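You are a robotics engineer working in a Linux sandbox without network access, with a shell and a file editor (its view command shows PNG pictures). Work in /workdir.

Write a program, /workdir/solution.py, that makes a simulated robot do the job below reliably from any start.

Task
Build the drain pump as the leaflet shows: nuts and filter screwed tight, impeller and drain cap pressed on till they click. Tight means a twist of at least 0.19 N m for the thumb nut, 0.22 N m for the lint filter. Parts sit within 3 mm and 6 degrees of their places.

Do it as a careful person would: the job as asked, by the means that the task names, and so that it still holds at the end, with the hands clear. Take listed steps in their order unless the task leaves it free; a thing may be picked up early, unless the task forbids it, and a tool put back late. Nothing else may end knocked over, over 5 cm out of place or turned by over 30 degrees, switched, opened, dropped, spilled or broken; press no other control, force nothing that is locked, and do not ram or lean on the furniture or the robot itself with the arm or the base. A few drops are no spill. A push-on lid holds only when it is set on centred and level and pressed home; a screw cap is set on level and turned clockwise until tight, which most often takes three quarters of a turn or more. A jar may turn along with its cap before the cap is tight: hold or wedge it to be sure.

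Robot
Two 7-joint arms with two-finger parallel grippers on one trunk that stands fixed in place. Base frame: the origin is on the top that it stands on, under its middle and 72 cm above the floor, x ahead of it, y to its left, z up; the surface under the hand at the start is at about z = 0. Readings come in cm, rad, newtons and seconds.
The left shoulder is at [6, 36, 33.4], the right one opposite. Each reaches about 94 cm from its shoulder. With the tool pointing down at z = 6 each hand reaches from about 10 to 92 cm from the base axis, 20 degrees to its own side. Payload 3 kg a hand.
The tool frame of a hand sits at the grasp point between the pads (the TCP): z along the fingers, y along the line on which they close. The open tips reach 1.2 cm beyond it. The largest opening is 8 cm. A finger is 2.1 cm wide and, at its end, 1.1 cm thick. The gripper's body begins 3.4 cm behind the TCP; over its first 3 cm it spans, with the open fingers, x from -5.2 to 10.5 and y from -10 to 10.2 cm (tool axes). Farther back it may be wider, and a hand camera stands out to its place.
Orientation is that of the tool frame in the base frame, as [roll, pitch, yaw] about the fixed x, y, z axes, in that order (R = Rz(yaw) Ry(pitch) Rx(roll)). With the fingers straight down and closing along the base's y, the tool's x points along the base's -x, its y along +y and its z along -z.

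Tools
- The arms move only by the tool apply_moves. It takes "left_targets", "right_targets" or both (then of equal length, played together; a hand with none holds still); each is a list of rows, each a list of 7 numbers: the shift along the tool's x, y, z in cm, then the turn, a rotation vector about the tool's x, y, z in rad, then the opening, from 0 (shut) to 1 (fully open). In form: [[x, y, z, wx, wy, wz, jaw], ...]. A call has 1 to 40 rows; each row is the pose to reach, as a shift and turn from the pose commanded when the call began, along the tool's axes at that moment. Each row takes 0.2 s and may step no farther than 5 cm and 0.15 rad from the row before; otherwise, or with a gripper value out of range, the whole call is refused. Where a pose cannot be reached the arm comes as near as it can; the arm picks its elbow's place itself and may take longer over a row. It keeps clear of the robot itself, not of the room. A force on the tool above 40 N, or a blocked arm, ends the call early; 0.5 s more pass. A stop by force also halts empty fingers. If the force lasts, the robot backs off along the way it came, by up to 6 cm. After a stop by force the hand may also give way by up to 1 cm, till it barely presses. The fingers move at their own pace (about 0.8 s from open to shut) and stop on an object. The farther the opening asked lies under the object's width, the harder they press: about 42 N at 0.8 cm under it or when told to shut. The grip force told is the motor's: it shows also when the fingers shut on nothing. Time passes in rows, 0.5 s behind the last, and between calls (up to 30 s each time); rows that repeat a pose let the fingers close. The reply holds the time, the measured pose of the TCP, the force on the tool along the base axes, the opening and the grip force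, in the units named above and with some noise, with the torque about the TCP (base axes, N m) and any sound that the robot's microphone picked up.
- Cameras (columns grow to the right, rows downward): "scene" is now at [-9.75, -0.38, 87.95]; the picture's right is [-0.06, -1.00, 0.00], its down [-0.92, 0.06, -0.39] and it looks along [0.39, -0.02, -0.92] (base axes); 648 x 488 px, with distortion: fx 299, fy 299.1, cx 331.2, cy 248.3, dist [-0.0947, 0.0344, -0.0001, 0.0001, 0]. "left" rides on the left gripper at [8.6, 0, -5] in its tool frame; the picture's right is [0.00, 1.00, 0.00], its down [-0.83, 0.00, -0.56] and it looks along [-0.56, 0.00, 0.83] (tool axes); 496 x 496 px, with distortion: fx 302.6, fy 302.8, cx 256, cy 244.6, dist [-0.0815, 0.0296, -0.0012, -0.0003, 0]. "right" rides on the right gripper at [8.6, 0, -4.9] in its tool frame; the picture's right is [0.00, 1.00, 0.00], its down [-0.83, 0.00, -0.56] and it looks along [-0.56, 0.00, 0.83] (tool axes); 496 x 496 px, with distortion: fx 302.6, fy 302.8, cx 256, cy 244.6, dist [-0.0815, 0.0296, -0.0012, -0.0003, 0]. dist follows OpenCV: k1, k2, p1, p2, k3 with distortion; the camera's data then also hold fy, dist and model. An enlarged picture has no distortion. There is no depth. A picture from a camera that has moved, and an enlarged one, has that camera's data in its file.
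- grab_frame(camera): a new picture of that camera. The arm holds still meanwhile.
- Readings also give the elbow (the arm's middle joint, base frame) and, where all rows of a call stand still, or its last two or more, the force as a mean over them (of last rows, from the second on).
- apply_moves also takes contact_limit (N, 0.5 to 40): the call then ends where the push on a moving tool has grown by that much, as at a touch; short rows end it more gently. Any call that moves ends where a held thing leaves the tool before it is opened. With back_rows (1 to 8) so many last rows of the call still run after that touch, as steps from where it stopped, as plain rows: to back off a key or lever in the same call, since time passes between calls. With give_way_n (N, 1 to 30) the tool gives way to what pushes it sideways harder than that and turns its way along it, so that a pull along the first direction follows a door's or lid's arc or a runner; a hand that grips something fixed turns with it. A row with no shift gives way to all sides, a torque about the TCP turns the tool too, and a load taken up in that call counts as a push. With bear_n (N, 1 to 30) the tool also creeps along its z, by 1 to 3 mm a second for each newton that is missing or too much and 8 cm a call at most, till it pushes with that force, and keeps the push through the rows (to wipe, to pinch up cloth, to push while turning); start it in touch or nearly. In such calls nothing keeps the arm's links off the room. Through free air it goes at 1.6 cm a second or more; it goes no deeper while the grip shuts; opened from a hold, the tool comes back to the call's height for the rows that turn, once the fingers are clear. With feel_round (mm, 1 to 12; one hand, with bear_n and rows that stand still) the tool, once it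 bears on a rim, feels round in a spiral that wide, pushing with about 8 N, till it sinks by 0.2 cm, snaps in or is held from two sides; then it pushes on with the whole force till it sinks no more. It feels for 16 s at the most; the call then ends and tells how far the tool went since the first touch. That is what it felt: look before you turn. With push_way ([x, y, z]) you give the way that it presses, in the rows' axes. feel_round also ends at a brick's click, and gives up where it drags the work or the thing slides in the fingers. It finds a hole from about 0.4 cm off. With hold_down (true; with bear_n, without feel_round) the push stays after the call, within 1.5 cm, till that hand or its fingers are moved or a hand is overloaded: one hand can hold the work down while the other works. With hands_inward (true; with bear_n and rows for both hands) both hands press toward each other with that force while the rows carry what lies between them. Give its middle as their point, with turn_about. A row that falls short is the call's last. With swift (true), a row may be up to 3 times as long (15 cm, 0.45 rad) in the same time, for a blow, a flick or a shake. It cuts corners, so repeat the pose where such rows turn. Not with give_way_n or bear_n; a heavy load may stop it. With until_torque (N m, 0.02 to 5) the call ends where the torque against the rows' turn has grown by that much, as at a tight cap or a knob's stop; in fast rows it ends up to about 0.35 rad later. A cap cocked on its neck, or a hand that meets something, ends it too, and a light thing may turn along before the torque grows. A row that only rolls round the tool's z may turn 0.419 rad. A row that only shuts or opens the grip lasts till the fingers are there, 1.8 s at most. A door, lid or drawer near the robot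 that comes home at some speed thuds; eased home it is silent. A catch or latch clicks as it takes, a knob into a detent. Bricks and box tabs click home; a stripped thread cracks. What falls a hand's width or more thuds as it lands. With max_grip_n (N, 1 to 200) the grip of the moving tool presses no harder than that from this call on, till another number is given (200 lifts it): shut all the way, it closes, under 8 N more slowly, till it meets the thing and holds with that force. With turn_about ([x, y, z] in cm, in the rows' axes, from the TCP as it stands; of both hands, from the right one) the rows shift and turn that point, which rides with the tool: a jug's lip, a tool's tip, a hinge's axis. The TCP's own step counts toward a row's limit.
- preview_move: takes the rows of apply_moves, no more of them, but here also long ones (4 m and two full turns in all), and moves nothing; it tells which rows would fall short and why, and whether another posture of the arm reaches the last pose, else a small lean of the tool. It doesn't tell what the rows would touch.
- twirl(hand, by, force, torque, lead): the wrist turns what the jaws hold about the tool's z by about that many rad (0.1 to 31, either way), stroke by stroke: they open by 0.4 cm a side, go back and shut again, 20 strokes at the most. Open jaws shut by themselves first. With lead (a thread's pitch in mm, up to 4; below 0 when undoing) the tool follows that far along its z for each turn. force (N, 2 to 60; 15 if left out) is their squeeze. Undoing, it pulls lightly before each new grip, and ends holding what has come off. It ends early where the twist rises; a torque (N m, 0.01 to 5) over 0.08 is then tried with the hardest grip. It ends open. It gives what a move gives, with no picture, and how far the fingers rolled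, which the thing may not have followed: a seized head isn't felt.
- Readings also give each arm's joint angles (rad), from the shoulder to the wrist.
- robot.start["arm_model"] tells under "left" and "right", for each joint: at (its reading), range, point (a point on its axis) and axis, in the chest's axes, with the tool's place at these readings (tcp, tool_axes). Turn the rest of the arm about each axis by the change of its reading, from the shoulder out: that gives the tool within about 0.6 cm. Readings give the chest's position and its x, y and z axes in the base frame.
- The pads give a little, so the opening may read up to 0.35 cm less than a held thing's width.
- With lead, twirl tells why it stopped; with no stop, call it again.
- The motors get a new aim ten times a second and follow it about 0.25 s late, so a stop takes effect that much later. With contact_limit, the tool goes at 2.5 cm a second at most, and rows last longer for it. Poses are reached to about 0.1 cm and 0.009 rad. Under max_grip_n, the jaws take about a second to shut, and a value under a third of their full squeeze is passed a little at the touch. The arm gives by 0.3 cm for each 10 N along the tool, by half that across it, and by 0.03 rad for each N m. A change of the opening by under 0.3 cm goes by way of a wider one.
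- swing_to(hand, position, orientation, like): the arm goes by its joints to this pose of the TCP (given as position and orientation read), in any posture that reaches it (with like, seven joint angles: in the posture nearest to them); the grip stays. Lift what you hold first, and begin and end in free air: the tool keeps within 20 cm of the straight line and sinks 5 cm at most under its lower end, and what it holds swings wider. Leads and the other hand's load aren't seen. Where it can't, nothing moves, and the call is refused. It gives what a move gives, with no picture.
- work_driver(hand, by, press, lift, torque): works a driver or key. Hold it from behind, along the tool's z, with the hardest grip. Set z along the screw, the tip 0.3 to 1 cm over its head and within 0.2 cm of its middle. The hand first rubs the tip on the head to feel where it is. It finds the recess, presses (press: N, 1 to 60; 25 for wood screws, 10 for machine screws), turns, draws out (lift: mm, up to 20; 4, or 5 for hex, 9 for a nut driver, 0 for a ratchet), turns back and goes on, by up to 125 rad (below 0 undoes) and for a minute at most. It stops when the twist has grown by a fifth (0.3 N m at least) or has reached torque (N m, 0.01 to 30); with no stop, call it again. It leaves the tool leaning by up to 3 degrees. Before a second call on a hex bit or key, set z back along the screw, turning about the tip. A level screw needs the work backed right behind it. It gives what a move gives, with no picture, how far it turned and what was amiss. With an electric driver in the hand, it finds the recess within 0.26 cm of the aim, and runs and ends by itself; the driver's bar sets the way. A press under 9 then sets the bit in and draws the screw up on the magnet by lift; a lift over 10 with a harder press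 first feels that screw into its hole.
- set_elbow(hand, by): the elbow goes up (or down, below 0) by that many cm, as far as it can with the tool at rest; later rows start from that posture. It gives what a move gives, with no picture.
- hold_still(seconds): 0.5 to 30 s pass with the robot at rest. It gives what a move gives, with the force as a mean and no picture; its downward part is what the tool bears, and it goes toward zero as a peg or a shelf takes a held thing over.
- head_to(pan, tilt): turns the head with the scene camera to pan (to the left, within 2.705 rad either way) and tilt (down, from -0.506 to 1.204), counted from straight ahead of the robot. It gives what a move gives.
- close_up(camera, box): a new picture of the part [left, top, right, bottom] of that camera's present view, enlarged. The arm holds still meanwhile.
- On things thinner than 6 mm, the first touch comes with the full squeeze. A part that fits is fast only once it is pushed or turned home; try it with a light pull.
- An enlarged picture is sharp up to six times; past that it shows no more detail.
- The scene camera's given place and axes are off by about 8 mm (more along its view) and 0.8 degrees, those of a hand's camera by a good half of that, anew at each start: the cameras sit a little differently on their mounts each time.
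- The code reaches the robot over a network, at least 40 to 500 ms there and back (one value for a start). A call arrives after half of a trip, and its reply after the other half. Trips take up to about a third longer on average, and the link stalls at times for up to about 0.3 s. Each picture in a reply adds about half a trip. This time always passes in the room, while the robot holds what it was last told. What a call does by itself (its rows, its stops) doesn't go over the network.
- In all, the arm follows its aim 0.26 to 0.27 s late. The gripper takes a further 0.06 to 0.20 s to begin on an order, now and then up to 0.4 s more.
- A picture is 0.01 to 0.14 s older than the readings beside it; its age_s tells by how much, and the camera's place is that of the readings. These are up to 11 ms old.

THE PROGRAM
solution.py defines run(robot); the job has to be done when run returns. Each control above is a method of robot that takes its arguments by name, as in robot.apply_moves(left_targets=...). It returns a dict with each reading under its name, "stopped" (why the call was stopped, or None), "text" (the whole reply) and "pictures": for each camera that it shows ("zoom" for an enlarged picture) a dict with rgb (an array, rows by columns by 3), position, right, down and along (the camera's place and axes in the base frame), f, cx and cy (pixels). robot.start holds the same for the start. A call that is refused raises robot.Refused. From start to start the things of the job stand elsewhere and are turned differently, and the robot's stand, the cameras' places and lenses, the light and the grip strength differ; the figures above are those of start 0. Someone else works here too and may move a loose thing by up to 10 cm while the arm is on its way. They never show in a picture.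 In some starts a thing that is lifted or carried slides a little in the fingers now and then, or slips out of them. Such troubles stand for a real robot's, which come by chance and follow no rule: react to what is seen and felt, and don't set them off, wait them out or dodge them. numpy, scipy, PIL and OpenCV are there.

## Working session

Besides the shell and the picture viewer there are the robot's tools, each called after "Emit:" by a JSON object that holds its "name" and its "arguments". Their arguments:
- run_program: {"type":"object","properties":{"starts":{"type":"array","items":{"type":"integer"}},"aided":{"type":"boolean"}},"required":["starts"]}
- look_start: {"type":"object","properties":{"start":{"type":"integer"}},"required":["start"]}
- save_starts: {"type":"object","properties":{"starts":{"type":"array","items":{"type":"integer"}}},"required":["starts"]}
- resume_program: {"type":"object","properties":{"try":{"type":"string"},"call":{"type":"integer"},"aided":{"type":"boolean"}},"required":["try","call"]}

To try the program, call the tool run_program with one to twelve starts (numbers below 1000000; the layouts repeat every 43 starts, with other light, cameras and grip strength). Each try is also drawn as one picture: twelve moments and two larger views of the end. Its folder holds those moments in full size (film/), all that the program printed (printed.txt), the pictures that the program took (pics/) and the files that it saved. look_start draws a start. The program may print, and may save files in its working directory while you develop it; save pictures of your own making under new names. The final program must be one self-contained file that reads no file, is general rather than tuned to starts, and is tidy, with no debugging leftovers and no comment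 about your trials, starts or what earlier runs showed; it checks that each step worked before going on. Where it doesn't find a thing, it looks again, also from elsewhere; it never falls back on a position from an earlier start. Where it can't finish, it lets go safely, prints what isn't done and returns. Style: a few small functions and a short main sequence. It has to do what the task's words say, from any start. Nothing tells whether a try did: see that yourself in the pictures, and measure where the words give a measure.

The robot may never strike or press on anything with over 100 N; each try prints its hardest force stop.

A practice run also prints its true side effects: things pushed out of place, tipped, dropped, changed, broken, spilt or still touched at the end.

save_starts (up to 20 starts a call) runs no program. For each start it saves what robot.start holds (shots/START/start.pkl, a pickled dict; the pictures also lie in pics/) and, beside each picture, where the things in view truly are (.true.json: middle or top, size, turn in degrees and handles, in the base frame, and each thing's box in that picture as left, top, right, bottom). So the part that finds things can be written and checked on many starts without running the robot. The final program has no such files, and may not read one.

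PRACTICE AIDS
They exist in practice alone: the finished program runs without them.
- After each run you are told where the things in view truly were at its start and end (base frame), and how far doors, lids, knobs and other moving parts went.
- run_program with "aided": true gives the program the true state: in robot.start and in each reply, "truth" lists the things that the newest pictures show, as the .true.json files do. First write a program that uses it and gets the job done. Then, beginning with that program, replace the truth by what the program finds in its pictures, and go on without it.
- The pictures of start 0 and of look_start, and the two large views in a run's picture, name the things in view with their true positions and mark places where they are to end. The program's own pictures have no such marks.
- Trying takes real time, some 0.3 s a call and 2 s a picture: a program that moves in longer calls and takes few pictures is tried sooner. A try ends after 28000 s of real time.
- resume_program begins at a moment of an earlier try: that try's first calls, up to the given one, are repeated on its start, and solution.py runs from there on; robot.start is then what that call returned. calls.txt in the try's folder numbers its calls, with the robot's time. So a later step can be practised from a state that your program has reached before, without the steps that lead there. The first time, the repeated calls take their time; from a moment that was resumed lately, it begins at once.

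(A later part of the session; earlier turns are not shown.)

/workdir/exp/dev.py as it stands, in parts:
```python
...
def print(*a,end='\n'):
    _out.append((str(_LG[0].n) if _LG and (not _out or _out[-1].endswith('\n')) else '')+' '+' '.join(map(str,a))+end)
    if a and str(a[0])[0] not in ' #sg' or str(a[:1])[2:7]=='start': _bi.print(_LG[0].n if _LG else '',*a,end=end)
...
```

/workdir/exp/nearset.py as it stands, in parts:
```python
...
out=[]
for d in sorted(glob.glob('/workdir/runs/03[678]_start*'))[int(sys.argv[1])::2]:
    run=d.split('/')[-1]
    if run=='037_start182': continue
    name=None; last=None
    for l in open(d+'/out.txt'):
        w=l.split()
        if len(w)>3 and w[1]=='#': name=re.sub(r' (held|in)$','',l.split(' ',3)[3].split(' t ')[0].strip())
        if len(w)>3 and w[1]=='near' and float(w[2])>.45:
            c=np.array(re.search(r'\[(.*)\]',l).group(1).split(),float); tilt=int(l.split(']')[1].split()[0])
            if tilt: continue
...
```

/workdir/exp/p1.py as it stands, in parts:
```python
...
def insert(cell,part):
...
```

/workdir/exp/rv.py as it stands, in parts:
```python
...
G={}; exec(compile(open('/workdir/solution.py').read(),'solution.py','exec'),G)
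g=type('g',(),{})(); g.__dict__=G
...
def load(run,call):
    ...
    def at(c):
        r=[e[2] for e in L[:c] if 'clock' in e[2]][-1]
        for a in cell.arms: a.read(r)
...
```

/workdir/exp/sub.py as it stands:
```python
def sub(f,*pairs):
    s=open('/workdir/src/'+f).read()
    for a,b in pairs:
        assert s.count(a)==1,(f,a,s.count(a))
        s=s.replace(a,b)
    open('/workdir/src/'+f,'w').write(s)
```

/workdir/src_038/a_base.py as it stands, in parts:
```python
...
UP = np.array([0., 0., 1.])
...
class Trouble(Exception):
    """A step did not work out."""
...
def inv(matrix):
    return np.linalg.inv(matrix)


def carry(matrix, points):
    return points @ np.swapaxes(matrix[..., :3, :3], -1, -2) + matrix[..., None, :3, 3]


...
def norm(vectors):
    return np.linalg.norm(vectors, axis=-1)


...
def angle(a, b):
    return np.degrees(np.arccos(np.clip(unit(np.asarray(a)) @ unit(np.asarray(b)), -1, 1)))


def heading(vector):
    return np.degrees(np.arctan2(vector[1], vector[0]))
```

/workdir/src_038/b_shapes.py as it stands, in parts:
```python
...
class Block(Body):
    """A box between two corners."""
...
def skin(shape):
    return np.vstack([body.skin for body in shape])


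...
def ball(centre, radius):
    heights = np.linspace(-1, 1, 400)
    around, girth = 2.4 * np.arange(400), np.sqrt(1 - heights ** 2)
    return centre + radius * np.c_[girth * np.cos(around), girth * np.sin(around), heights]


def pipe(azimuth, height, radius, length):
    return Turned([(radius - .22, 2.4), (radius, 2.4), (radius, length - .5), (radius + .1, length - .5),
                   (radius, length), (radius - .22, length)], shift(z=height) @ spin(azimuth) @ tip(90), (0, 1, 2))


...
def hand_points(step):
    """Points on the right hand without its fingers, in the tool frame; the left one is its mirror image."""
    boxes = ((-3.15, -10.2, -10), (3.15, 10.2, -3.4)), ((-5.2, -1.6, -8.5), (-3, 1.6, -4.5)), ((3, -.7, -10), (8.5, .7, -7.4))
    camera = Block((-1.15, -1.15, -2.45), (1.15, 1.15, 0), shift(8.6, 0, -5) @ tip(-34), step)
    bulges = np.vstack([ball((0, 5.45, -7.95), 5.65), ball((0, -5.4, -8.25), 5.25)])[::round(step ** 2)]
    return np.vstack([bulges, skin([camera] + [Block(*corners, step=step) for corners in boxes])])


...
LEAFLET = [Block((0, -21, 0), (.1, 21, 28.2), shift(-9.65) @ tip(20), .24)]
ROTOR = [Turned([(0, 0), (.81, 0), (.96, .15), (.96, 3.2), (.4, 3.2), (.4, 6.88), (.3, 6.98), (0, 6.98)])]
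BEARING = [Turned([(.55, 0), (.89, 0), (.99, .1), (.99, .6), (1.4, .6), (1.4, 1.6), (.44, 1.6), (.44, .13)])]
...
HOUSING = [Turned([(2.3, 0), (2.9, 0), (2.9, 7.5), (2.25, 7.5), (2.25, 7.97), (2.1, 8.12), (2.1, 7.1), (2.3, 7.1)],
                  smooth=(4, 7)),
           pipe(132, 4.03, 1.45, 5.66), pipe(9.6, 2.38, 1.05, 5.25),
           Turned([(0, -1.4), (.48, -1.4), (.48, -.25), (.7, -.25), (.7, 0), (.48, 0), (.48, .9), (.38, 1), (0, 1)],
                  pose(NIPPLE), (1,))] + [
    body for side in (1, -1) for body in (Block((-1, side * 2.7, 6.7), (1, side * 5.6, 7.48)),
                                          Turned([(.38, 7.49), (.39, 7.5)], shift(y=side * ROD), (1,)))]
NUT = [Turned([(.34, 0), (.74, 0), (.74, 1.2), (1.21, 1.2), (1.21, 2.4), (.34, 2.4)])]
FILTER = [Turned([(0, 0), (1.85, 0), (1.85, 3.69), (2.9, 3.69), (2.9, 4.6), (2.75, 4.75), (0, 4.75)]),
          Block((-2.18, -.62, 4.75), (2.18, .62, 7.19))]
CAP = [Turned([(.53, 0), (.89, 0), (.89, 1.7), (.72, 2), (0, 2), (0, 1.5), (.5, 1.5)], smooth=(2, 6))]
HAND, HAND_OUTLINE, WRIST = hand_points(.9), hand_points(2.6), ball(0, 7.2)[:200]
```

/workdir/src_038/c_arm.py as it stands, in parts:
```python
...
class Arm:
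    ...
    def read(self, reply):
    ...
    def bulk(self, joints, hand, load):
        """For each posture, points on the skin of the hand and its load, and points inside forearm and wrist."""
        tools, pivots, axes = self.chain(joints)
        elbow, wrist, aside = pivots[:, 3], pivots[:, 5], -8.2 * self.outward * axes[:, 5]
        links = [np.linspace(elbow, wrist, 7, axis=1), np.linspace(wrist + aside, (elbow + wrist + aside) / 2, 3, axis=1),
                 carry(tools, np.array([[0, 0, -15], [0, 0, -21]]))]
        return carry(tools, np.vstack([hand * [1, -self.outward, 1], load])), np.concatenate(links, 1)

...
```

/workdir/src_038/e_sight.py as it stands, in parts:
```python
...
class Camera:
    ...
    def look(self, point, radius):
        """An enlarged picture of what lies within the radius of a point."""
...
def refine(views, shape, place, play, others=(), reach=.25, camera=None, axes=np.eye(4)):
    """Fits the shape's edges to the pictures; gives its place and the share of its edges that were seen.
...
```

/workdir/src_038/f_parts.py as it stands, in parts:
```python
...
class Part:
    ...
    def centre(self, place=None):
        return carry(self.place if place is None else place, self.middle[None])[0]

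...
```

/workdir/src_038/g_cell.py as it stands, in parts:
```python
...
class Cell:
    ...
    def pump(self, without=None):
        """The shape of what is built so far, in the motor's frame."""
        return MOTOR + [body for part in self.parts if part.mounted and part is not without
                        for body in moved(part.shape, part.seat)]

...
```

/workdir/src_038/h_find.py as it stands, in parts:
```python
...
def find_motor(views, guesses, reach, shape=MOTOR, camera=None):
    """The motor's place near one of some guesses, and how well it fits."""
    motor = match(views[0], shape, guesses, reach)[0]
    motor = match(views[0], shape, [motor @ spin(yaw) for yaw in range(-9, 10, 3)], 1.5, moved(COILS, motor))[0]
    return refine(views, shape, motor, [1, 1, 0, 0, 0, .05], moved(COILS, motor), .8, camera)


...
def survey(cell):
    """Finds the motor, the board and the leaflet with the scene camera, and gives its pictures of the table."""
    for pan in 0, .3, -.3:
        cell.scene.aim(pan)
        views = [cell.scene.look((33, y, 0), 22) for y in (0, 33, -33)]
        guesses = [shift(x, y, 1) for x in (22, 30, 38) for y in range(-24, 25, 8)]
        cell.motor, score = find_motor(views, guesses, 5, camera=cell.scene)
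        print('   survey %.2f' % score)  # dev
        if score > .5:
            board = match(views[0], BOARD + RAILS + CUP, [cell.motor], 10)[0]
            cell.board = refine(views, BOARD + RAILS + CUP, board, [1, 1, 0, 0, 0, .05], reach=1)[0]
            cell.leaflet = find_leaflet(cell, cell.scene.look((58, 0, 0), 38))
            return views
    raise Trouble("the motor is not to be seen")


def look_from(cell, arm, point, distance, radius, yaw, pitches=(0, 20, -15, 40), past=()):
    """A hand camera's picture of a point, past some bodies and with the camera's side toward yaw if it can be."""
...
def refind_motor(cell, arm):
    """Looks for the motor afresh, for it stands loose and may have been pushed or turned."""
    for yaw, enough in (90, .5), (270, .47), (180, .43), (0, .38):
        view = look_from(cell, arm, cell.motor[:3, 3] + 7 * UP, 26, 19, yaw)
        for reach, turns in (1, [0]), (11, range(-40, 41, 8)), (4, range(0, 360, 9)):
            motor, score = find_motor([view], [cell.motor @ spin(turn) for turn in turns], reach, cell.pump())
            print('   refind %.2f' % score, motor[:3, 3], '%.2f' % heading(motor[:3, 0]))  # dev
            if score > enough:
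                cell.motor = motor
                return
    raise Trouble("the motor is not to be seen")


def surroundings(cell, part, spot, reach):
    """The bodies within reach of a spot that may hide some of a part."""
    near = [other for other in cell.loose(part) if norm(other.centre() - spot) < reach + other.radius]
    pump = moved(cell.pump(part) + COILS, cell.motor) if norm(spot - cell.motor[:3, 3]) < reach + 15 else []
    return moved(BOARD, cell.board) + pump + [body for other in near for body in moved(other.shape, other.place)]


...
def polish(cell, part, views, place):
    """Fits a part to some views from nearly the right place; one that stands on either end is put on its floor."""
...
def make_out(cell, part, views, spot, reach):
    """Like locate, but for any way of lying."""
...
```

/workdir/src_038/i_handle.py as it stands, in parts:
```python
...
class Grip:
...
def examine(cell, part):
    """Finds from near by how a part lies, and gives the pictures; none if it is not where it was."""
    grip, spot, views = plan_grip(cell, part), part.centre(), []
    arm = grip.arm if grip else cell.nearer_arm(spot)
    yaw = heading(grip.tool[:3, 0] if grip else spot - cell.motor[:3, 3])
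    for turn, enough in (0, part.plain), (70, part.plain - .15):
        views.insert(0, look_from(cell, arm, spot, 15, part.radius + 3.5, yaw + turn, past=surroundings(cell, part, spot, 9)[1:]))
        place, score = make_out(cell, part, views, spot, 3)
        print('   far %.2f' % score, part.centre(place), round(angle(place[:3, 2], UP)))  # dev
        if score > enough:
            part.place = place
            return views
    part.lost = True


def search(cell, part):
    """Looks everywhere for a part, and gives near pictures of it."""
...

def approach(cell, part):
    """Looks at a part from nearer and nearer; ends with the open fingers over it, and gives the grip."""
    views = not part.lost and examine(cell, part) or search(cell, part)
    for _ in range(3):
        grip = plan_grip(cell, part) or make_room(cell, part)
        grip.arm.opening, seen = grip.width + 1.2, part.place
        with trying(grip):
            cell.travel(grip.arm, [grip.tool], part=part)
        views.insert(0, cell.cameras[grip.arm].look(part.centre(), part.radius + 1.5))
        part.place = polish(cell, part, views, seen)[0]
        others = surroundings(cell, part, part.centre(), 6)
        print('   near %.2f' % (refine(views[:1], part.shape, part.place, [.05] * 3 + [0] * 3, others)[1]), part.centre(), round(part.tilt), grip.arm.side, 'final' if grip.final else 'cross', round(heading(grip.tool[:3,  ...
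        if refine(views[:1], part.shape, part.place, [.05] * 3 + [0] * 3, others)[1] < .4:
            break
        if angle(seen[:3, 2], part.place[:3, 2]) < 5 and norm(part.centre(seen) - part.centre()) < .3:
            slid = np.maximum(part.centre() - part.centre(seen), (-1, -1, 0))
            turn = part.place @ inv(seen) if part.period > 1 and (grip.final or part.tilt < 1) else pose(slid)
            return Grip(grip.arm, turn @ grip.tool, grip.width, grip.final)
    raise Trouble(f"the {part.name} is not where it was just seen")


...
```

```bash
cd /workdir; cat > exp/tune.py <<'EOF'
exec(open('/workdir/exp/rv.py').read())
D=pickle.load(open('/tmp/near0.pkl','rb'))+pickle.load(open('/tmp/near1.pkl','rb'))
T,B,spin,shift,pose=g.Turned,g.Block,g.spin,g.shift,g.pose
M={'drain cap':(lambda R,h,r,H:[T([(.53,0),(R,0),(R,h),(r,H),(0,H),(0,1.5),(.5,1.5)],smooth=(2,6))],[.9,1.7,.75,2]),
'nut':(lambda a,b,h,R,H,c,d:[T([(a,0),(b,0),(b,h),(R,h),(R,H),(a,H)])],[.34,.74,1.2,1.21,2.4,0,0]),
'rotor':(lambda a,R,c,h,r,e,t,H:[T([(0,0),(a,0),(R,c),(R,h),(r,h),(r,e),(t,H),(0,H)])],[.81,.96,.15,3.2,.4,6.88,.3,6.98]),
'filter':(lambda a,h,R,e,r,H,x,y,z:[T([(0,0),(a,0),(a,h),(R,h),(R,e),(r,H),(0,H)]),B((-x,-y,H),(x,y,z))],[1.85,3.69,2.9,4.6,2.75,4.75,2.18,.62,7.19]),
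'impeller':(lambda R,t,r,h,q,H,v,w,z:[T([(.5,0),(R,0),(R,t),(r,t+.05),(r,h),(q,H),(0,H),(0,1.5),(.4,1.5),(.4,.1)],smooth=(3,4,8))]+[B((r,-v,t),(w,v,z),spin(a)) for a in (0,90,180,270)],[1.9,.2,.85,1.6,.6,1.9,.1,1.87,1.3]),
'housing':(lambda R,h,c,e,i,H,a1,z1,r1,l1,a2,z2,r2,l2,ex,ey,ez:[T([(2.3,0),(R,0),(R,h),(c,h),(c,e),(i,H),(i,7.1),(2.3,7.1)],smooth=(4,7)),g.pipe(a1*20,z1,r1,l1),g.pipe(a2*20,z2,r2,l2),g.HOUSING[3]]+[b for s in (1,-1) for b in (B((-ex,s*2.7,ez),(ex,s*ey,h-.02)),T([(.38,h-.01),(.39,h)],shift(y=s*4.6),(1,)))],[2.9,7.5,2.25,7.97,2.1,8.12,6.6,4.03,1.45,5.66,.48,2.38,1.05,5.25,1,5.6,6.7]),
}
for name in sys.argv[1:]:
    f,x=M[name]; x=np.array(x,float); E=[e for e in D if e[0]==name]; E=E[::max(1,len(E)//12)]; V=[]
    for n,run,c,P,s in E:
        cell,view=load(run,c); V.append((view(c),P))
    turn=.1*(name in('filter','impeller','housing'))
    def sc(x): S=f(*x); return np.mean([g.refine([v],S,P,[.3,.3,.03,0,0,turn],(),.25)[1] for v,P in V])
    best=sc(x); print(name,len(V),'%.3f'%best,x,flush=True)
    for step in (.04,.02) if name!='housing' else (.04,):
        for i in range(len(x)):
            if x[i]==0: continue
            for sg in 1,-1:
                moved=False
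                while True:
                    y=x.copy(); y[i]+=sg*step; s=sc(y)
                    if s>best+.003: x,best,moved=y,s,True
                    else: break
                if moved: break
        print('  ','%.3f'%best,x,flush=True)
EOF
(OMP_NUM_THREADS=1 timeout 570 python3 exp/tune.py "drain cap" nut rotor filter impeller > /tmp/c0.txt 2>&1 & OMP_NUM_THREADS=1 timeout 570 python3 exp/tune.py housing > /tmp/c1.txt 2>&1; wait); cat /tmp/c0.txt /tmp/c1.txt
```

```text
drain cap 18 0.867 [0.9  1.7  0.75 2.  ]
   0.867 [0.9  1.7  0.75 2.  ]
   0.867 [0.9  1.7  0.75 2.  ]
nut 14 0.709 [0.34 0.74 1.2  1.21 2.4  0.   0.  ]
   0.709 [0.34 0.74 1.2  1.21 2.4  0.   0.  ]
   0.741 [0.34 0.76 1.2  1.23 2.4  0.   0.  ]
rotor 12 0.656 [0.81 0.96 0.15 3.2  0.4  6.88 0.3  6.98]
   0.699 [0.81 0.96 0.07 3.2  0.4  6.88 0.3  7.02]
   0.739 [0.81 0.98 0.07 3.16 0.4  6.88 0.3  7.02]
filter 15 0.645 [1.85 3.69 2.9  4.6  2.75 4.75 2.18 0.62 7.19]
   0.678 [1.85 3.69 2.9  4.56 2.75 4.71 2.14 0.62 7.19]
   0.720 [1.85 3.65 2.9  4.56 2.75 4.71 2.14 0.64 7.19]
impeller 14 0.788 [1.9  0.2  0.85 1.6  0.6  1.9  0.1  1.87 1.3 ]
   0.797 [1.9  0.2  0.85 1.6  0.6  1.9  0.1  1.87 1.26]
   0.811 [1.9  0.2  0.85 1.6  0.6  1.9  0.1  1.89 1.26]
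housing 20 0.623 [2.9  7.5  2.25 7.97 2.1  8.12 6.6  4.03 1.45 5.66 0.48 2.38 1.05 5.25 1.   5.6  6.7 ]
   0.632 [2.9  7.5  2.25 7.97 2.1  8.12 6.6  4.03 1.45 5.66 0.48 2.42 1.05 5.25 1.   5.6  6.74]
```

```bash
cd /workdir; cat > /tmp/ed.py <<'EOF'
exec(open('/workdir/exp/sub.py').read())
sub('b_shapes.py',('(.53, 0), (.89, 0), (.89, 1.7), (.72, 2)','(.53, 0), (.9, 0), (.9, 1.7), (.75, 2)'),
 ('(.34, 0), (.74, 0), (.74, 1.2), (1.21, 1.2), (1.21, 2.4)','(.34, 0), (.75, 0), (.75, 1.2), (1.23, 1.2), (1.23, 2.4)'),
 ('(.81, 0), (.96, .15), (.96, 3.2), (.4, 3.2), (.4, 6.88), (.3, 6.98), (0, 6.98)','(.85, 0), (.98, .1), (.98, 3.17), (.4, 3.17), (.4, 6.9), (.3, 7), (0, 7)'),
 ('(1.85, 3.69), (2.9, 3.69), (2.9, 4.6), (2.75, 4.75), (0, 4.75)','(1.85, 3.66), (2.9, 3.66), (2.9, 4.57), (2.75, 4.72), (0, 4.72)'),
 ('Block((-2.18, -.62, 4.75), (2.18, .62, 7.19))','Block((-2.15, -.64, 4.72), (2.15, .64, 7.19))'))
s=open('/workdir/src/i_handle.py').read()
a=s.index("        views.insert(0, cell.cameras[grip.arm].look(part.centre(), part.radius + 1.5))"); b=s.index("        if angle(seen[:3, 2], part.place[:3, 2]) < 5")
s=s[:a]+'''        camera = cell.cameras[grip.arm]
        views = [camera.look(part.centre(), part.radius + 1.5), *(view for view in views if view.camera is camera)]
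        if not confirm(cell, part, views):
            break
'''+s[b:]
s=s.replace('''def approach(cell, part):''','''def confirm(cell, part, views):
    """Tells whether a part shows in the first of some views, and fits it anew.  Drops views that disagree with that one."""
    part.place, others = polish(cell, part, views, part.place)[0], surroundings(cell, part, part.centre(), 6)
    score = refine(views[:1], part.shape, part.place, [.05] * 3 + [0] * 3, others)[1]
    print('   near %.2f' % score, part.centre(), round(part.tilt), cell.arm.side)  # dev
    if score < part.plain - .1:
        place, better = make_out(cell, part, views[:1], part.centre(), 1)
        print('   alone %.2f' % better, part.centre(place), round(angle(place[:3, 2], UP)))  # dev
        if better > max(score + .1, part.plain - .1):
            part.place, score = place, better
            del views[1:]
    return score > .4


def approach(cell, part):''')
open('/workdir/src/i_handle.py','w').write(s)
EOF
python3 /tmp/ed.py; ./mk.sh; sed -n '/^def confirm/,/^def take/p' src/i_handle.py; cat > exp/conf.py <<'EOF'
exec(open('/workdir/exp/rv.py').read())
import re,builtins
G['print']=lambda *a,**k: builtins.print('     ',*a)
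for d in sorted(glob.glob('/workdir/runs/03[678]_start*'))[int(sys.argv[1])::2]:
    run=d.split('/')[-1]
    if run=='037_start182': continue
    name=None; fars=[]; k=0
    for l in open(d+'/out.txt'):
        w=l.split()
        if len(w)>3 and w[1]=='#': name=re.sub(r' (held|in)$','',l.split(' ',3)[3].split(' t ')[0].strip())
        if len(w)>1 and w[1] in('gap','refind'): fars=[]
        if len(w)>3 and w[1]=='far': fars.insert(0,(int(w[0]),np.array(re.search(r'\[(.*)\]',l).group(1).split(),float)))
        if len(w)>3 and w[1]=='near' and float(w[2 if run>'038' else 3])<.5 and fars and k<4:
            k+=1; print(run,name,l.strip())
            cell,view=load(run,int(w[0])); part=[p for p in cell.parts if p.name==name][0]; vs=[view(c) for c,_ in fars[:2]]
            part.place=g.pose(fars[0][1]-part.middle); part.place,s=g.make_out(cell,part,vs,fars[0][1],1.5); print('       far %.2f'%s,part.centre(),round(part.tilt))
            v=view(int(w[0])); cell.arm=v.camera.arm
            print('      ',g.confirm(cell,part,[v]+[x for x in vs if x.camera is v.camera]),flush=True)
EOF
(OMP_NUM_THREADS=1 timeout 570 python3 exp/conf.py 0 > /tmp/c0.txt 2>&1 & OMP_NUM_THREADS=1 timeout 570 python3 exp/conf.py 1 > /tmp/c1.txt 2>&1; wait); cat /tmp/c0.txt /tmp/c1.txt | tr -s ' ' | awk '/^03/{printf "\n"} {printf "%s |",$0}' | cut -c1-260
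```

```text
def confirm(cell, part, views):
    """Tells whether a part shows in the first of some views, and fits it anew.  Drops views that disagree with that one."""
    part.place, others = polish(cell, part, views, part.place)[0], surroundings(cell, part, part.centre(), 6)
    score = refine(views[:1], part.shape, part.place, [.05] * 3 + [0] * 3, others)[1]
    print('   near %.2f' % score, part.centre(), round(part.tilt), cell.arm.side)  # dev
    if score < part.plain - .1:
        place, better = make_out(cell, part, views[:1], part.centre(), 1)
        print('   alone %.2f' % better, part.centre(place), round(angle(place[:3, 2], UP)))  # dev
        if better > max(score + .1, part.plain - .1):
            part.place, score = place, better
            del views[1:]
    return score > .4


def approach(cell, part):
    """Looks at a part from nearer and nearer; ends with the open fingers over it, and gives the grip."""
    views = not part.lost and examine(cell, part) or search(cell, part)
    for _ in range(3):
        grip = plan_grip(cell, part) or make_room(cell, part)
        grip.arm.opening, seen = grip.width + 1.2, part.place
        with trying(grip):
            cell.travel(grip.arm, [grip.tool], part=part)
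        camera = cell.cameras[grip.arm]
        views = [camera.look(part.centre(), part.radius + 1.5), *(view for view in views if view.camera is camera)]
        if not confirm(cell, part, views):
            break
        if angle(seen[:3, 2], part.place[:3, 2]) < 5 and norm(part.centre(seen) - part.centre()) < .3:
            slid = np.maximum(part.centre() - part.centre(seen), (-1, -1, 0))
            turn = part.place @ inv(seen) if part.period > 1 and (grip.final or part.tilt < 1) else pose(slid)
            return Grip(grip.arm, turn @ grip.tool, grip.width, grip.final)
    raise Trouble(f"the {part.name} is not where it was just seen")


def take(cell, part, grip):

036_start28 housing 416 near 0.41 0.45 [18.82 -8.83 4.91] 24 left cross 0 | far 0.60 [18.82 -8.83 4.93] 24 | near 0.59 [18.83 -8.83 4.92] 24 left | True |
036_start28 filter 809 near 0.39 0.08 [24.93 12.89 5.22] 117 right cross 0 | far 0.62 [24.91 12.89 5.2 ] 117 | near 0.08 [24.89 12.89 5.23] 117 right | alone 0.62 [24.13 12.2 4.91] 81 | True |
036_start30 right nut 346 near 0.60 0.29 [22.92 5.71 2.17] 0 right cross -60 | far 0.68 [22.93 5.72 2.17] 0 | near 0.76 [22.8 5.59 2.17] 0 right | True |
036_start32 drain cap 608 near 0.61 0.46 [ 39.82 -16.17 1.99] 0 left final 40 | far 0.78 [ 39.83 -16.17 2. ] 0 | near 0.86 [ 39.82 -16.17 2. ] 0 left | True |
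037_start20 rotor 58 near 0.43 0.44 [16.04 3.71 0.97] 91 left cross 0 | far 0.55 [16.02 3.7 0.93] 91 | near 0.48 [16.01 3.71 0.93] 91 left | alone 0.58 [16. 3.73 1.06] 90 | True |
037_start20 rotor 115 near 0.46 0.29 [ 49.99 -31.29 1.55] 82 left cross 89 | far 0.65 [ 50. -31.31 0.94] 91 | near 0.81 [ 50.04 -31.54 0.98] 90 left | True |
037_start20 filter 576 near 0.33 0.04 [ 42.09 -17.41 4.59] 0 right final -150 | far 0.51 [ 42.1 -17.39 4.59] 0 | near 0.04 [ 42.1 -17.39 4.59] 0 right | alone 0.22 [ 40.84 -17.98 4.84] 136 | False |
037_start22 rotor 121 near 0.53 0.48 [37.42 37.04 1.07] 91 left cross -91 | far 0.51 [37.42 37.07 0.99] 91 | near 0.48 [37.42 37.06 1.04] 91 left | alone 0.56 [37.5 37.04 0.99] 91 | True |
038_start131 impeller 163 near 0.02 [41.17 40.6 0.95] 0 left final 109 | far 0.84 [41.17 40.6 0.95] 0 | near 0.02 [41.17 40.6 0.95] 0 left | alone 0.39 [40.4 40.33 1.23] 134 | False |
038_start135 drain cap 519 near 0.48 [ 40.77 -32.48 2. ] 0 left final 0 | far 0.70 [ 40.77 -32.47 2. ] 0 | near 0.84 [ 40.77 -32.49 2. ] 0 left | True |
038_start188 drain cap 659 near 0.48 [40.66 -8.18 2. ] 0 right final -60 | far 0.79 [40.64 -8.17 2. ] 0 | near 0.79 [40.65 -8.17 2. ] 0 right | True |
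036_start29 drain cap 598 near 0.45 0.26 [ 39.81 -25.84 1.86] 0 left final -131 | far 0.91 [ 39.83 -25.84 1.86] 0 | near 0.68 [ 39.88 -25.69 1.86] 0 left | True |
036_start31 filter 425 near 0.32 0.02 [ 24.32 -14.88 4.61] 0 left final 171 | far 0.69 [ 24.33 -14.88 4.61] 0 | near 0.01 [ 24.33 -14.88 4.61] 0 left | alone 0.15 [ 23.6 -15.65 5.22] 159 | False |
036_start31 drain cap 534 near 0.60 0.47 [23.17 -1.08 2.01] 0 left cross 30 | far 0.83 [23.17 -1.09 2.01] 0 | near 0.85 [23.17 -1.09 2.01] 0 left | True |
036_start35 rotor 121 near 0.47 0.29 [48.76 16.69 1.69] 102 left cross 180 | far 0.63 [48.77 16.68 1.93] 76 | near 0.73 [48.75 16.69 2.16] 72 left | True |
036_start35 rotor 189 near 0.51 0.37 [35.86 -4.74 2.08] 93 right cross 151 | far 0.77 [35.85 -4.74 1.95] 90 | near 0.78 [35.96 -4.61 1.97] 90 right | True |
037_start184 left nut 386 near 0.46 0.10 [18.81 14.77 1.2 ] 0 right final -169 | far 0.68 [18.82 14.77 1.2 ] 0 | near 0.11 [18.82 14.77 1.2 ] 0 right | alone 0.38 [18.47 16.06 1.72] 134 | False |
038_start134 impeller 167 near 0.02 [21.78 25.4 1.95] 0 right final -47 | far 0.70 [21.78 25.4 1.95] 0 | near 0.02 [21.78 25.4 1.95] 0 right | alone 0.22 [22.22 23.93 2.26] 127 | False |
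038_start144 housing 260 near 0.09 [ 33.85 -16.16 5.06] 0 right final -174 | far 0.63 [ 33.85 -16.16 5.06] 0 | near 0.09 [ 33.85 -16.16 5.06] 0 right | alone 0.15 [ 33.66 -17.1 5.06] 180 | False |
038_start225 bearing 101 near 0.16 [44.19 -3. 1.8 ] 0 left final 20 | far 0.87 [44.19 -3. 1.8 ] 0 | near 0.16 [44.19 -3. 1.8 ] 0 left | alone 0.62 [45.51 -2.85 2.02] 49 | True |
038_start225 drain cap 810 near 0.48 [ 40.27 -50.39 1. ] 0 right cross 90 | far 0.89 [ 40.27 -50.43 1. ] 0 | near 0.84 [ 40.26 -50.38 1. ] 0 right | True |
038_start225 drain cap 849 near 0.26 [ 40.06 -38.22 2.15] 13 right cross 159 | far 0.93 [ 39.92 -38.17 2. ] 0 | near 0.86 [ 39.9 -38.05 2. ] 0 right | True |
038_start225 drain cap 876 near 0.29 [ 39.87 -38.05 2. ] 0 left final -136 | far 0.84 [ 39.87 -38.06 2. ] 0 | near 0.89 [ 39.95 -38.16 2. ] 0 left | True |
```

```bash
cd /workdir; awk '$1>=95 && $1<=135' runs/038_start225/out.txt | cut -c1-120; echo; awk '$1>=360 && $1<=420' runs/038_start225/out.txt | cut -c1-120; echo; awk '$1>=262 && $1<=400' runs/038_start134/out.txt | cut -c1-120; echo; awk '$1>=160 && $1<=200' runs/038_start188/out.txt | cut -c1-120
```

```text
97    far 0.87 [44.19 -3.    1.8 ] 0
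101    near 0.16 [44.19 -3.    1.8 ] 0 left final 20
101 Trying again: the bearing is not where it was just seen
108    refind 0.68 [ 30.51 -18.13   1.01] -0.12
111    far 0.46 [45.65 -6.65  1.72] 118
115    far 0.25 [46.04 -2.87  1.38] 63
123    candidate 0.79 [40.73  1.27  1.8 ] 0
129    far 0.87 [40.84  0.92  1.8 ] 0
133    near 0.88 [40.83  0.92  1.8 ] 0 left final 70

361    held 0.64 [ 0.03  0.01 -0.01] [-0.01  0.03 -0.03]
362    motor 0.54 [-0.05  0.01  0.  ] -0.56  
364    down 2.07 [-0.03 -0.    8.67] t0.3
365    felt 0.09 [-0.1   0.17  6.69] t0.8 it sank and bears again, or is held from two sides
365 # 365 housing in t 756.7
369    motor 0.61 [-0.02  0.02  0.  ] -0.36  sits 0.62 [-0.05  0.06  6.71] t0.1
369    RESULT housing True 0.11
369 # 369 left nut t 760.1
372    far 0.70 [ 19.1  -28.92   1.2 ] 0
376    near 0.65 [ 19.09 -28.93   1.2 ] 0 left cross 60
378 Trying again: the fingers have met something at the left nut
384    refind 0.61 [ 30.41 -18.05   1.01] -0.18
387    far 0.64 [ 19.08 -28.92   1.2 ] 0
391    far 0.68 [ 19.08 -28.93   1.2 ] 0
395    near 0.63 [ 19.07 -28.93   1.2 ] 0 left cross 15
400    gap 2.38 2.45 False
405    set up [ 39.96 -36.25   2.22] 0 -0.08
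420    far 0.76 [ 39.95 -36.18   2.2 ] 0

264    motor 0.56 [0.01 0.01 0.  ] 0.34  sits 0.74 [-0.   -0.01  6.24] t0.2
264    RESULT red seal True 0.04
264 # 264 housing t 581.8
268    far 0.57 [ 38.02 -14.03   5.06] 0
271    near 0.59 [ 38.03 -14.02   5.06] 0 right final -90
278    gap 5.77 5.8 False
279 # 279 housing held t 613.8
281 Trying again: the housing slipped out of the fingers
286    refind 0.37 [30.48  1.98  0.99] 0.29
286    refind 0.37 [30.48  1.98  0.99] 0.30
286    refind 0.37 [30.48  1.98  0.99] 0.30
289    refind 0.40 [30.5   1.98  0.99] 0.05
289    refind 0.40 [30.5   1.98  0.99] 0.05
289    refind 0.40 [30.5   1.98  0.99] 0.05
292    refind 0.37 [30.49  1.93  0.99] 0.18
292    refind 0.37 [30.49  1.93  0.99] 0.19
292    refind 0.37 [30.49  1.93  0.99] 0.18
295    refind 0.37 [30.51  1.98  0.99] 0.24
295    refind 0.37 [30.51  1.98  0.99] 0.24
295    refind 0.37 [30.51  1.98  0.99] 0.24
295 Trying again: the motor is not to be seen
300    refind 0.36 [30.48  1.97  0.99] 0.44
300    refind 0.36 [30.49  1.97  0.99] 0.44
300    refind 0.36 [30.48  1.97  0.99] 0.44
303    refind 0.40 [30.5   1.93  0.99] 0.23
303    refind 0.40 [30.5   1.93  0.99] 0.21
303    refind 0.40 [30.5   1.93  0.99] 0.23
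306    refind 0.38 [30.51  1.96  0.99] 0.19
306    refind 0.38 [30.51  1.96  0.99] 0.19
306    refind 0.38 [30.51  1.96  0.99] 0.19
309    refind 0.39 [30.5   1.97  0.99] 0.23
311    motor 0.52 [-0.03 -0.01  0.  ] 0.25  sits 0.15 [0.05 0.01 6.47] t0.7
316    motor 0.51 [ 0.02 -0.    0.01] 0.17  sits 0.13 [-0.05  0.01  6.46] t0.2
316 Trying again: the housing is not on the pump
321    refind 0.62 [30.49  1.99  1.  ] 0.06
327    candidate 0.66 [ 37.13 -10.86   5.06] 0
332    far 0.57 [ 37.07 -10.89   5.06] 0
336    near 0.56 [ 37.07 -10.89   5.06] 0 right final -91
340    gap 5.74 5.8 False
341 # 341 housing held t 811.5
345    held? 0.52 0.52
345    held 0.52 [-0.04  0.01  0.  ] [ 0.24 -0.08 -0.09]
346    motor 0.54 [ 0.02 -0.    0.  ] 0.11  
348    held? 0.52 0.52
348    held 0.52 [-0.01 -0.04  0.01] [-0.03  0.12 -0.05]
349    motor 0.56 [ 0.02 -0.01  0.  ] 0.17  
356    down 0.43 [-0.03 -0.11  7.03] t0.0
357    felt 0.05 [0.02 0.01 6.65] t0.6 it sank and bears again, or is held from two sides
357 # 357 housing in t 851.5
361    motor 0.57 [ 0.02 -0.02 -0.  ] 0.29  sits 0.59 [-0.01 -0.06  6.59] t0.3
361    RESULT housing True -0.01
361 # 361 left nut t 854.3
373    far 0.71 [ 17.66 -16.6    1.2 ] 0
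377    near 0.70 [ 17.66 -16.63   1.2 ] 0 left final 100
383    gap 2.36 2.45 False
384 # 384 left nut held t 902.2
388    held 0.76 [-0.07  0.08 -0.03] [-0.04  0.46  0.  ]
389    motor 0.57 [ 0.01  0.06 -0.  ] -0.01  
391    held 0.74 [-0.04 -0.    0.01] [ 0.01 -0.04 -0.  ]
392    motor 0.55 [ 0.    0.05 -0.  ] -0.06  
395    down 1.06 [ 0.06  4.61 15.15] t0.2
396    felt 0.61 [ 0.05  4.68 14.7 ] t0.1 it sank and bears again, or is held from two sides
396 # 396 left nut in t 921.9
397    twirl 17.92 12.008 5 3.79 None 
398    twirl 17.73 12.008 6 3.79 None 
399    twirl 17.55 12.008 6 3.79 None 
400    twirl 17.46 12.008 5 3.81 None 

164    set up [ 45.98 -28.     4.06] 0 -0.11
170    near 0.81 [29.97 -1.3   1.45] 0 right cross -75
171 Trying again: stopped in row 1 (right hand): the force on the tool changed by as much as was asked; the commanded po
177    refind 0.57 [30.47 12.    1.  ] -0.23
189    far 0.76 [30.03 -1.21  1.45] 0
193    near 0.88 [30.04 -1.21  1.46] 0 left cross 105
198    gap 2.05 2.2 True
```

```bash
cd /workdir; cat > /tmp/ed.py <<'EOF'
exec(open('/workdir/exp/sub.py').read())
sub('i_handle.py',('''make_out(cell, part, views[:1], part.centre(), 1)''','''make_out(cell, part, views[:1], part.centre(), .5)'''),
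 ('''        if better > max(score + .1, part.plain - .1):''','''        if better > max(score + .1, part.plain - .1) and norm(part.centre(place) - part.centre()) < .7:'''))
s=open('/workdir/src/h_find.py').read()
a=s.index("    for yaw, enough in (90, .5), (270, .47)"); b=s.index('    raise Trouble("the motor is not to be seen")\n\n\ndef surroundings')
s=s[:a]+'''    doubtful, fits = [part for part in cell.parts if part.mounted and part.lost], []
    for yaw, enough in (90, .5), (270, .46), (180, .4), (0, .33):
        view = look_from(cell, arm, cell.motor[:3, 3] + 7 * UP, 26, 19, yaw)
        for (reach, turns), without in product(((1, [0]), (11, range(-40, 41, 8)), (4, range(0, 360, 9))), [None, *doubtful]):
            fits.append(find_motor([view], [cell.motor @ spin(turn) for turn in turns], reach, cell.pump(without)))
            motor, score = max(fits, key=lambda fit: fit[1])
            print('   refind %.2f' % fits[-1][1], motor[:3, 3], '%.2f' % heading(motor[:3, 0]))  # dev
            if score > enough:
                cell.motor = motor
                return
'''+s[b:]
open('/workdir/src/h_find.py','w').write(s)
EOF
python3 /tmp/ed.py; ./mk.sh; python3 exp/lg.py 038_start225 373 380 | cut -c1-170;  python3 exp/lg.py 038_start188 165 173 | cut -c1-170; python3 exp/lg.py 038_start134 276 284 | cut -c1-170; python3 exp/pic.py 038_start225 /tmp/a.png 2 400 101 376; python3 exp/pic.py 038_start188 /tmp/b.png 2 400 170 177; python3 exp/mont.py /tmp/m.png 2 800 /tmp/a.png /tmp/b.png
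```

```text
373 apply l 1 779.3 [21.03, -25.57, 17.85] [180, 15, 60] F [0.2, 0.1, -0.1] g 3.65   
374 apply l 1 780.3 [19.96, -27.62, 18.09] [-180, 19, 60] F [0.7, 0.0, -0.8] g 3.65   
375 apply l 6 782.3 [19.58, -27.92, 5.42] [180, 19, 60] F [0.1, -0.2, 0.9] g 3.65   
376 close_up {'camera': 'left'}
377 apply l 1 784.9 [19.49, -28.21, 3.52] [180, 19, 60] F [-1.2, 0.3, -0.4] g 3.65  {'contact_limit': 8} 
378 apply l 6 786.1 [19.49, -28.22, 3.52] [180, 19, 60] F [0.4, -0.6, -0.7] g 3.65  {'contact_limit': 5} 
379 apply l 1 787.3 [19.49, -28.22, 3.52] [180, 19, 60] F [0.1, 0.0, 0.1] g 4.45   
380 apply l 4 789.0 [19.44, -28.08, 8.5] [180, 19, 60] F [0.1, 0.1, -0.1] g 4.45   
165 apply r 1 362.9 [45.99, -28.0, 7.33] [-180, 0, -120] F [-0.1, -0.1, -0.2] g 6.74   
166 apply r 3 364.3 [46.14, -27.88, 11.23] [-180, 0, -120] F [0.6, -0.2, 0.3] g 6.74   
167 apply r 3 370.2 [45.98, -27.97, 18.03] [-180, 0, -120] F [0.4, 0.2, 0.2] g 3.34   
168 swing r 0 372.8 [29.78, -0.59, 17.97] [-180, -10, -75] F [-0.3, 0.9, -0.5] g 3.34   
169 apply r 6 374.8 [29.78, -0.63, 5.56] [-180, -9, -75] F [1.2, -2.5, 3.9] g 3.34   
170 close_up {'camera': 'right'}
171 apply r 1 377.4 [29.79, -0.9, 4.17] [180, -10, -75] F [-1.1, -0.4, -0.1] g 3.34  {'contact_limit': 8}  as was asked; the commanded pose now lies on the row's line, as
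172 apply r 1 378.5 [29.79, -0.93, 4.16] [180, -10, -75] F [0.1, -1.4, 0.8] g 4.17   
173 apply r 4 380.3 [29.73, -0.89, 9.13] [180, -10, -75] F [-0.6, 0.7, -0.6] g 4.17   
276 apply r 2 609.5 [38.08, -14.1, 8.41] [-180, 0, -90] F [0.3, 0.3, -0.6] g 6.99   
277 apply r 2 610.7 [38.03, -13.99, 8.32] [180, 0, -89] F [-0.6, 0.0, -0.5] g 6.99   
278 apply r 1 612.6 [38.0, -14.0, 8.32] [-180, 0, -89] F [0.1, -0.3, -0.3] g 5.77   
279 apply r 2 613.8 [38.12, -14.05, 10.71] [-180, 0, -89] F [0.5, 0.8, -1.5] g 5.77   
-- state housing held
280 apply r 6 616.2 [37.88, -13.97, 27.05] [-180, 0, -89] F [1.0, 0.2, -0.6] g 5.77   
281 swing r 0 618.4 [30.52, 2.09, 27.04] [-180, 0, -89] F [0.6, 0.9, -0.4] g 0.0   ped (right hand): the held thing left the tool; the commanded pose is now the measured 
282 apply r 1 619.6 [30.52, 2.09, 27.04] [-180, 0, -89] F [0.2, 0.3, 0.2] g 0.8   
283 apply r 1 620.6 [30.53, 2.09, 27.04] [-180, 0, -89] F [0.9, 1.0, 0.0] g 0.8   
284 swing r 0 625.8 [30.5, 2.06, 33.97] [180, 0, 75] F [0.0, 0.2, 0.7] g 0.8   
['123_zoom.png', '421_zoom.png']
['201_zoom.png', '208_zoom.png']
```

View /tmp/m.png

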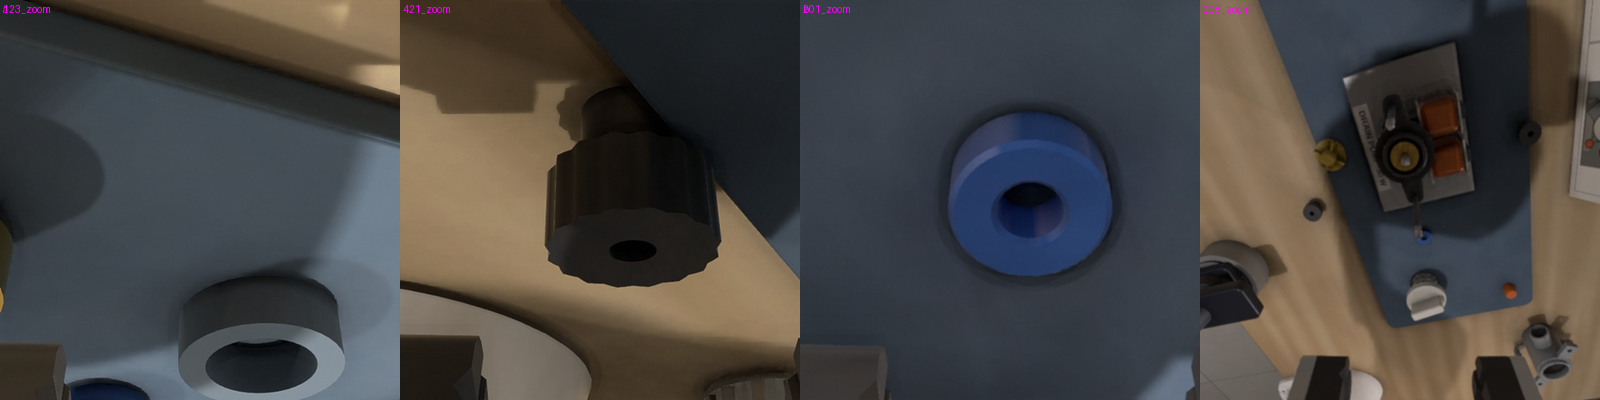

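```bash
cd /workdir; cat > /tmp/t.py <<'EOF'
exec(open('/workdir/exp/rv.py').read())
cell,view=load('038_start188',165); arm=cell.arms[1]
for c in 169,171:
    view.at(c); r=view.log[c-1][2]
    rod=g.carry(cell.motor,np.array([[0,-4.6,15.3]])); print(c,rod,g.carry(g.inv(arm.tool),rod),r['right_force'],r['right_moment'],arm.joints)
    hand,links=arm.bulk(arm.joints[None],g.HAND,np.zeros((1,3))); print(' hand',g.norm(hand[0]-rod).min(),' links',g.norm(links[0]-rod), g.carry(g.inv(arm.tool),links[0,6:10]))
    print(' moment if at rod',np.cross((rod[0]-arm.tool[:3,3])/100,r['right_force']))
EOF
OMP_NUM_THREADS=1 python3 /tmp/t.py
```

```text
169 [[30.45  7.36 16.3 ]] [[ -5.76  -2.71 -11.79]] [1.2, -2.5, 3.9] [0.5, 0.07, -0.06] [ 1.13  0.29 -0.13  2.55 -0.2   0.41 -0.64]
 hand 1.9698136032226499  links [55.72 49.24 42.77 36.34 29.95 23.65 17.53 18.83 27.3  36.53  7.12 11.23] [[  7.05   5.2  -20.76]
 [  2.2   11.8  -20.76]
 [  7.78  13.88 -28.72]
 [ 13.37  15.96 -36.68]]
 moment if at rod [ 0.58  0.1  -0.11]
171 [[30.45  7.36 16.3 ]] [[ -5.63  -2.77 -13.28]] [-1.1, -0.4, -0.1] [0.15, -0.01, 0.02] [ 1.13  0.33 -0.13  2.54 -0.22  0.39 -0.62]
 hand 2.7773391654401194  links [54.45 47.99 41.56 35.17 28.85 22.66 16.75 18.16 26.31 35.39  6.49  9.97] [[  7.13   5.11 -20.74]
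 [  2.33  11.76 -20.73]
 [  7.77  13.71 -28.82]
 [ 13.2   15.67 -36.9 ]]
 moment if at rod [ 0.04 -0.13  0.09]
```

```bash
cd /workdir; cat > /tmp/ed.py <<'EOF'
exec(open('/workdir/exp/sub.py').read())
sub('b_shapes.py',('''    bulges = np.vstack([ball((0, 5.45, -7.95), 5.65), ball((0, -5.4, -8.25), 5.25)])[::round(step ** 2)]
    return np.vstack([bulges, skin(''','''    bulges = np.vstack([ball((0, 5.45, -7.95), 5.65), ball((0, -5.4, -8.25), 5.25), ball((0, 0, -13.5), 6.2)[:200]])
    return np.vstack([bulges[::round(step ** 2)], skin('''))
EOF
python3 /tmp/ed.py; grep -n "WRIST" src/*.py; grep -n "def ball" -A4 src/b_shapes.py
```

```text
src/b_shapes.py:176:HAND, HAND_OUTLINE, WRIST = hand_points(.9), hand_points(2.6), ball(0, 7.2)[:200]
src/d_room.py:37:        points = np.hstack([hand, links[:, 6:7] + WRIST])
114:def ball(centre, radius):
115-    heights = np.linspace(-1, 1, 400)
116-    around, girth = 2.4 * np.arange(400), np.sqrt(1 - heights ** 2)
117-    return centre + radius * np.c_[girth * np.cos(around), girth * np.sin(around), heights]
118-
```

```bash
cd /workdir; cat > /tmp/ed.py <<'EOF'
exec(open('/workdir/exp/sub.py').read())
sub('b_shapes.py',('ball((0, 0, -13.5), 6.2)[:200]','ball((0, 0, -13.5), 6.2)[200:]'))
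sub('i_handle.py',('''        grip.arm.opening, seen = grip.width + 1.2, part.place
''','''        grip.arm.opening, seen, camera = grip.width + 1.2, part.place, cell.cameras[grip.arm]
'''),('''        camera = cell.cameras[grip.arm]
        views = [camera.look(part.centre(), part.radius + 1.5), *(view for view in views if view.camera is camera)]
        if not confirm(cell, part, views):
            break
''','''            views = [camera.look(part.centre(), part.radius + 1.5), *(view for view in views if view.camera is camera)]
            if not confirm(cell, part, views):
                raise Trouble(f"the {part.name} is not where it was just seen")
'''),('''            return Grip(grip.arm, turn @ grip.tool, grip.width, grip.final)
    raise Trouble(f"the {part.name} is not where it was just seen")''','''            return Grip(grip.arm, turn @ grip.tool, grip.width, grip.final)
    raise Trouble(f"the pictures of the {part.name} do not agree")'''))
EOF
python3 /tmp/ed.py; ./mk.sh; python3 - <<'EOF'
import glob,re,collections,numpy as np
S=collections.defaultdict(list)
for d in sorted(glob.glob('/workdir/runs/03[678]_start*')):
    if '037_start182' in d: continue
    name='-'
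    for l in open(d+'/out.txt'):
        w=l.split()
        if len(w)>3 and w[1]=='#': name=re.sub(r' (held|in)$','',l.split(' ',3)[3].split(' t ')[0].strip()).replace('left ','').replace('right ','')
        for k in 'sits','held','survey','far':
            m=re.search(r' '+k+r' (0\.\d\d)',l)
            if m: S[k,name].append(float(m.group(1)))
        m=re.search(r' motor (0\.\d\d)',l)
        if m:
            gd=re.search(r'guide (0\.\d\d)',l)
            S['motor-sits' if 'sits' in l or 'refind' in l else 'motor-line',name].append(max(float(m.group(1)),float(gd.group(1)) if gd else 0))
        m=re.search(r'RESULT .* (-?\d\.\d\d)',l)
        if m: S['height',name].append(float(m.group(1)))
for k in sorted(S): v=np.sort(S[k]); print(k,len(v),v[:3] if k[0]!='height' else (v[:2],v[-3:]),np.median(v).round(2))
EOF
```

```text
('far', 'bearing') 37 [0.25 0.46 0.8 ] 0.9
('far', 'drain cap') 78 [0.   0.43 0.45] 0.66
('far', 'filter') 55 [0.16 0.17 0.2 ] 0.61
('far', 'green seal') 32 [0.65 0.66 0.71] 0.84
('far', 'housing') 37 [0.21 0.31 0.36] 0.62
('far', 'impeller') 36 [0.18 0.35 0.41] 0.8
('far', 'nut') 99 [0.22 0.23 0.28] 0.67
('far', 'red seal') 26 [0.76 0.77 0.78] 0.83
('far', 'rotor') 48 [0.27 0.33 0.35] 0.66
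('far', 'shaft seal') 34 [0.57 0.66 0.67] 0.81
('height', 'bearing') 23 (array([-0.03, -0.01]), array([0.09, 0.09, 0.09])) 0.05
('height', 'drain cap') 20 (array([-0.07, -0.01]), array([0.05, 0.07, 0.1 ])) 0.02
('height', 'filter') 22 (array([-0.05, -0.04]), array([0.04, 0.04, 0.05])) -0.0
('height', 'green seal') 22 (array([-0.05, -0.05]), array([0.03, 0.05, 0.1 ])) -0.01
('height', 'housing') 22 (array([-0.05, -0.03]), array([0.07, 0.07, 0.11])) 0.02
('height', 'impeller') 23 (array([0.02, 0.05]), array([0.13, 0.14, 0.17])) 0.09
('height', 'nut') 69 (array([-0.06, -0.04]), array([0.08, 0.08, 0.13])) 0.02
('height', 'red seal') 23 (array([-0.06, -0.04]), array([0.04, 0.05, 0.13])) 0.01
('height', 'rotor') 23 (array([-0.01, -0.01]), array([0.06, 0.08, 0.09])) 0.05
('height', 'shaft seal') 23 (array([-0.03, -0.03]), array([0.06, 0.07, 0.08])) 0.03
('held', 'bearing') 46 [0.86 0.87 0.87] 0.89
('held', 'drain cap') 40 [0.66 0.68 0.69] 0.78
('held', 'filter') 46 [0.59 0.6  0.61] 0.68
('held', 'green seal') 46 [0.48 0.65 0.83] 0.92
('held', 'housing') 44 [0.52 0.52 0.53] 0.62
('held', 'impeller') 51 [0.68 0.68 0.7 ] 0.76
('held', 'nut') 98 [0.67 0.68 0.69] 0.77
('held', 'red seal') 47 [0.35 0.53 0.59] 0.92
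('held', 'rotor') 46 [0.68 0.68 0.71] 0.79
('held', 'shaft seal') 46 [0.74 0.75 0.76] 0.81
('motor-line', 'bearing') 46 [0.51 0.54 0.54] 0.59
('motor-line', 'drain cap') 40 [0.56 0.58 0.58] 0.67
('motor-line', 'filter') 46 [0.47 0.49 0.49] 0.57
('motor-line', 'green seal') 46 [0.53 0.54 0.54] 0.59
('motor-line', 'housing') 44 [0.32 0.46 0.47] 0.56
('motor-line', 'impeller') 50 [0.5  0.51 0.52] 0.57
('motor-line', 'nut') 98 [0.38 0.38 0.39] 0.48
('motor-line', 'red seal') 46 [0.48 0.48 0.49] 0.54
('motor-line', 'rotor') 46 [0.47 0.53 0.53] 0.62
('motor-line', 'shaft seal') 46 [0.51 0.52 0.53] 0.61
('motor-sits', 'bearing') 23 [0.5  0.55 0.56] 0.61
('motor-sits', 'drain cap') 40 [0.37 0.37 0.37] 0.45
('motor-sits', 'filter') 24 [0.46 0.48 0.49] 0.57
('motor-sits', 'green seal') 24 [0.46 0.47 0.48] 0.55
('motor-sits', 'housing') 24 [0.5  0.51 0.52] 0.6
('motor-sits', 'impeller') 52 [0.48 0.51 0.53] 0.66
('motor-sits', 'nut') 104 [0.22 0.44 0.45] 0.53
('motor-sits', 'red seal') 23 [0.5  0.51 0.51] 0.57
('motor-sits', 'rotor') 33 [0.48 0.49 0.52] 0.61
('motor-sits', 'shaft seal') 23 [0.51 0.51 0.55] 0.62
('sits', 'bearing') 23 [0.78 0.79 0.8 ] 0.84
('sits', 'drain cap') 40 [0.49 0.51 0.55] 0.74
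('sits', 'filter') 24 [0.14 0.24 0.58] 0.68
('sits', 'green seal') 24 [0.09 0.16 0.67] 0.75
('sits', 'housing') 24 [0.13 0.15 0.55] 0.62
('sits', 'impeller') 52 [0.64 0.64 0.7 ] 0.8
('sits', 'nut') 104 [0.17 0.26 0.59] 0.69
('sits', 'red seal') 23 [0.74 0.77 0.77] 0.81
('sits', 'rotor') 33 [0.51 0.54 0.54] 0.67
('sits', 'shaft seal') 23 [0.75 0.76 0.76] 0.81
('survey', '-') 23 [0.68 0.69 0.69] 0.73
```

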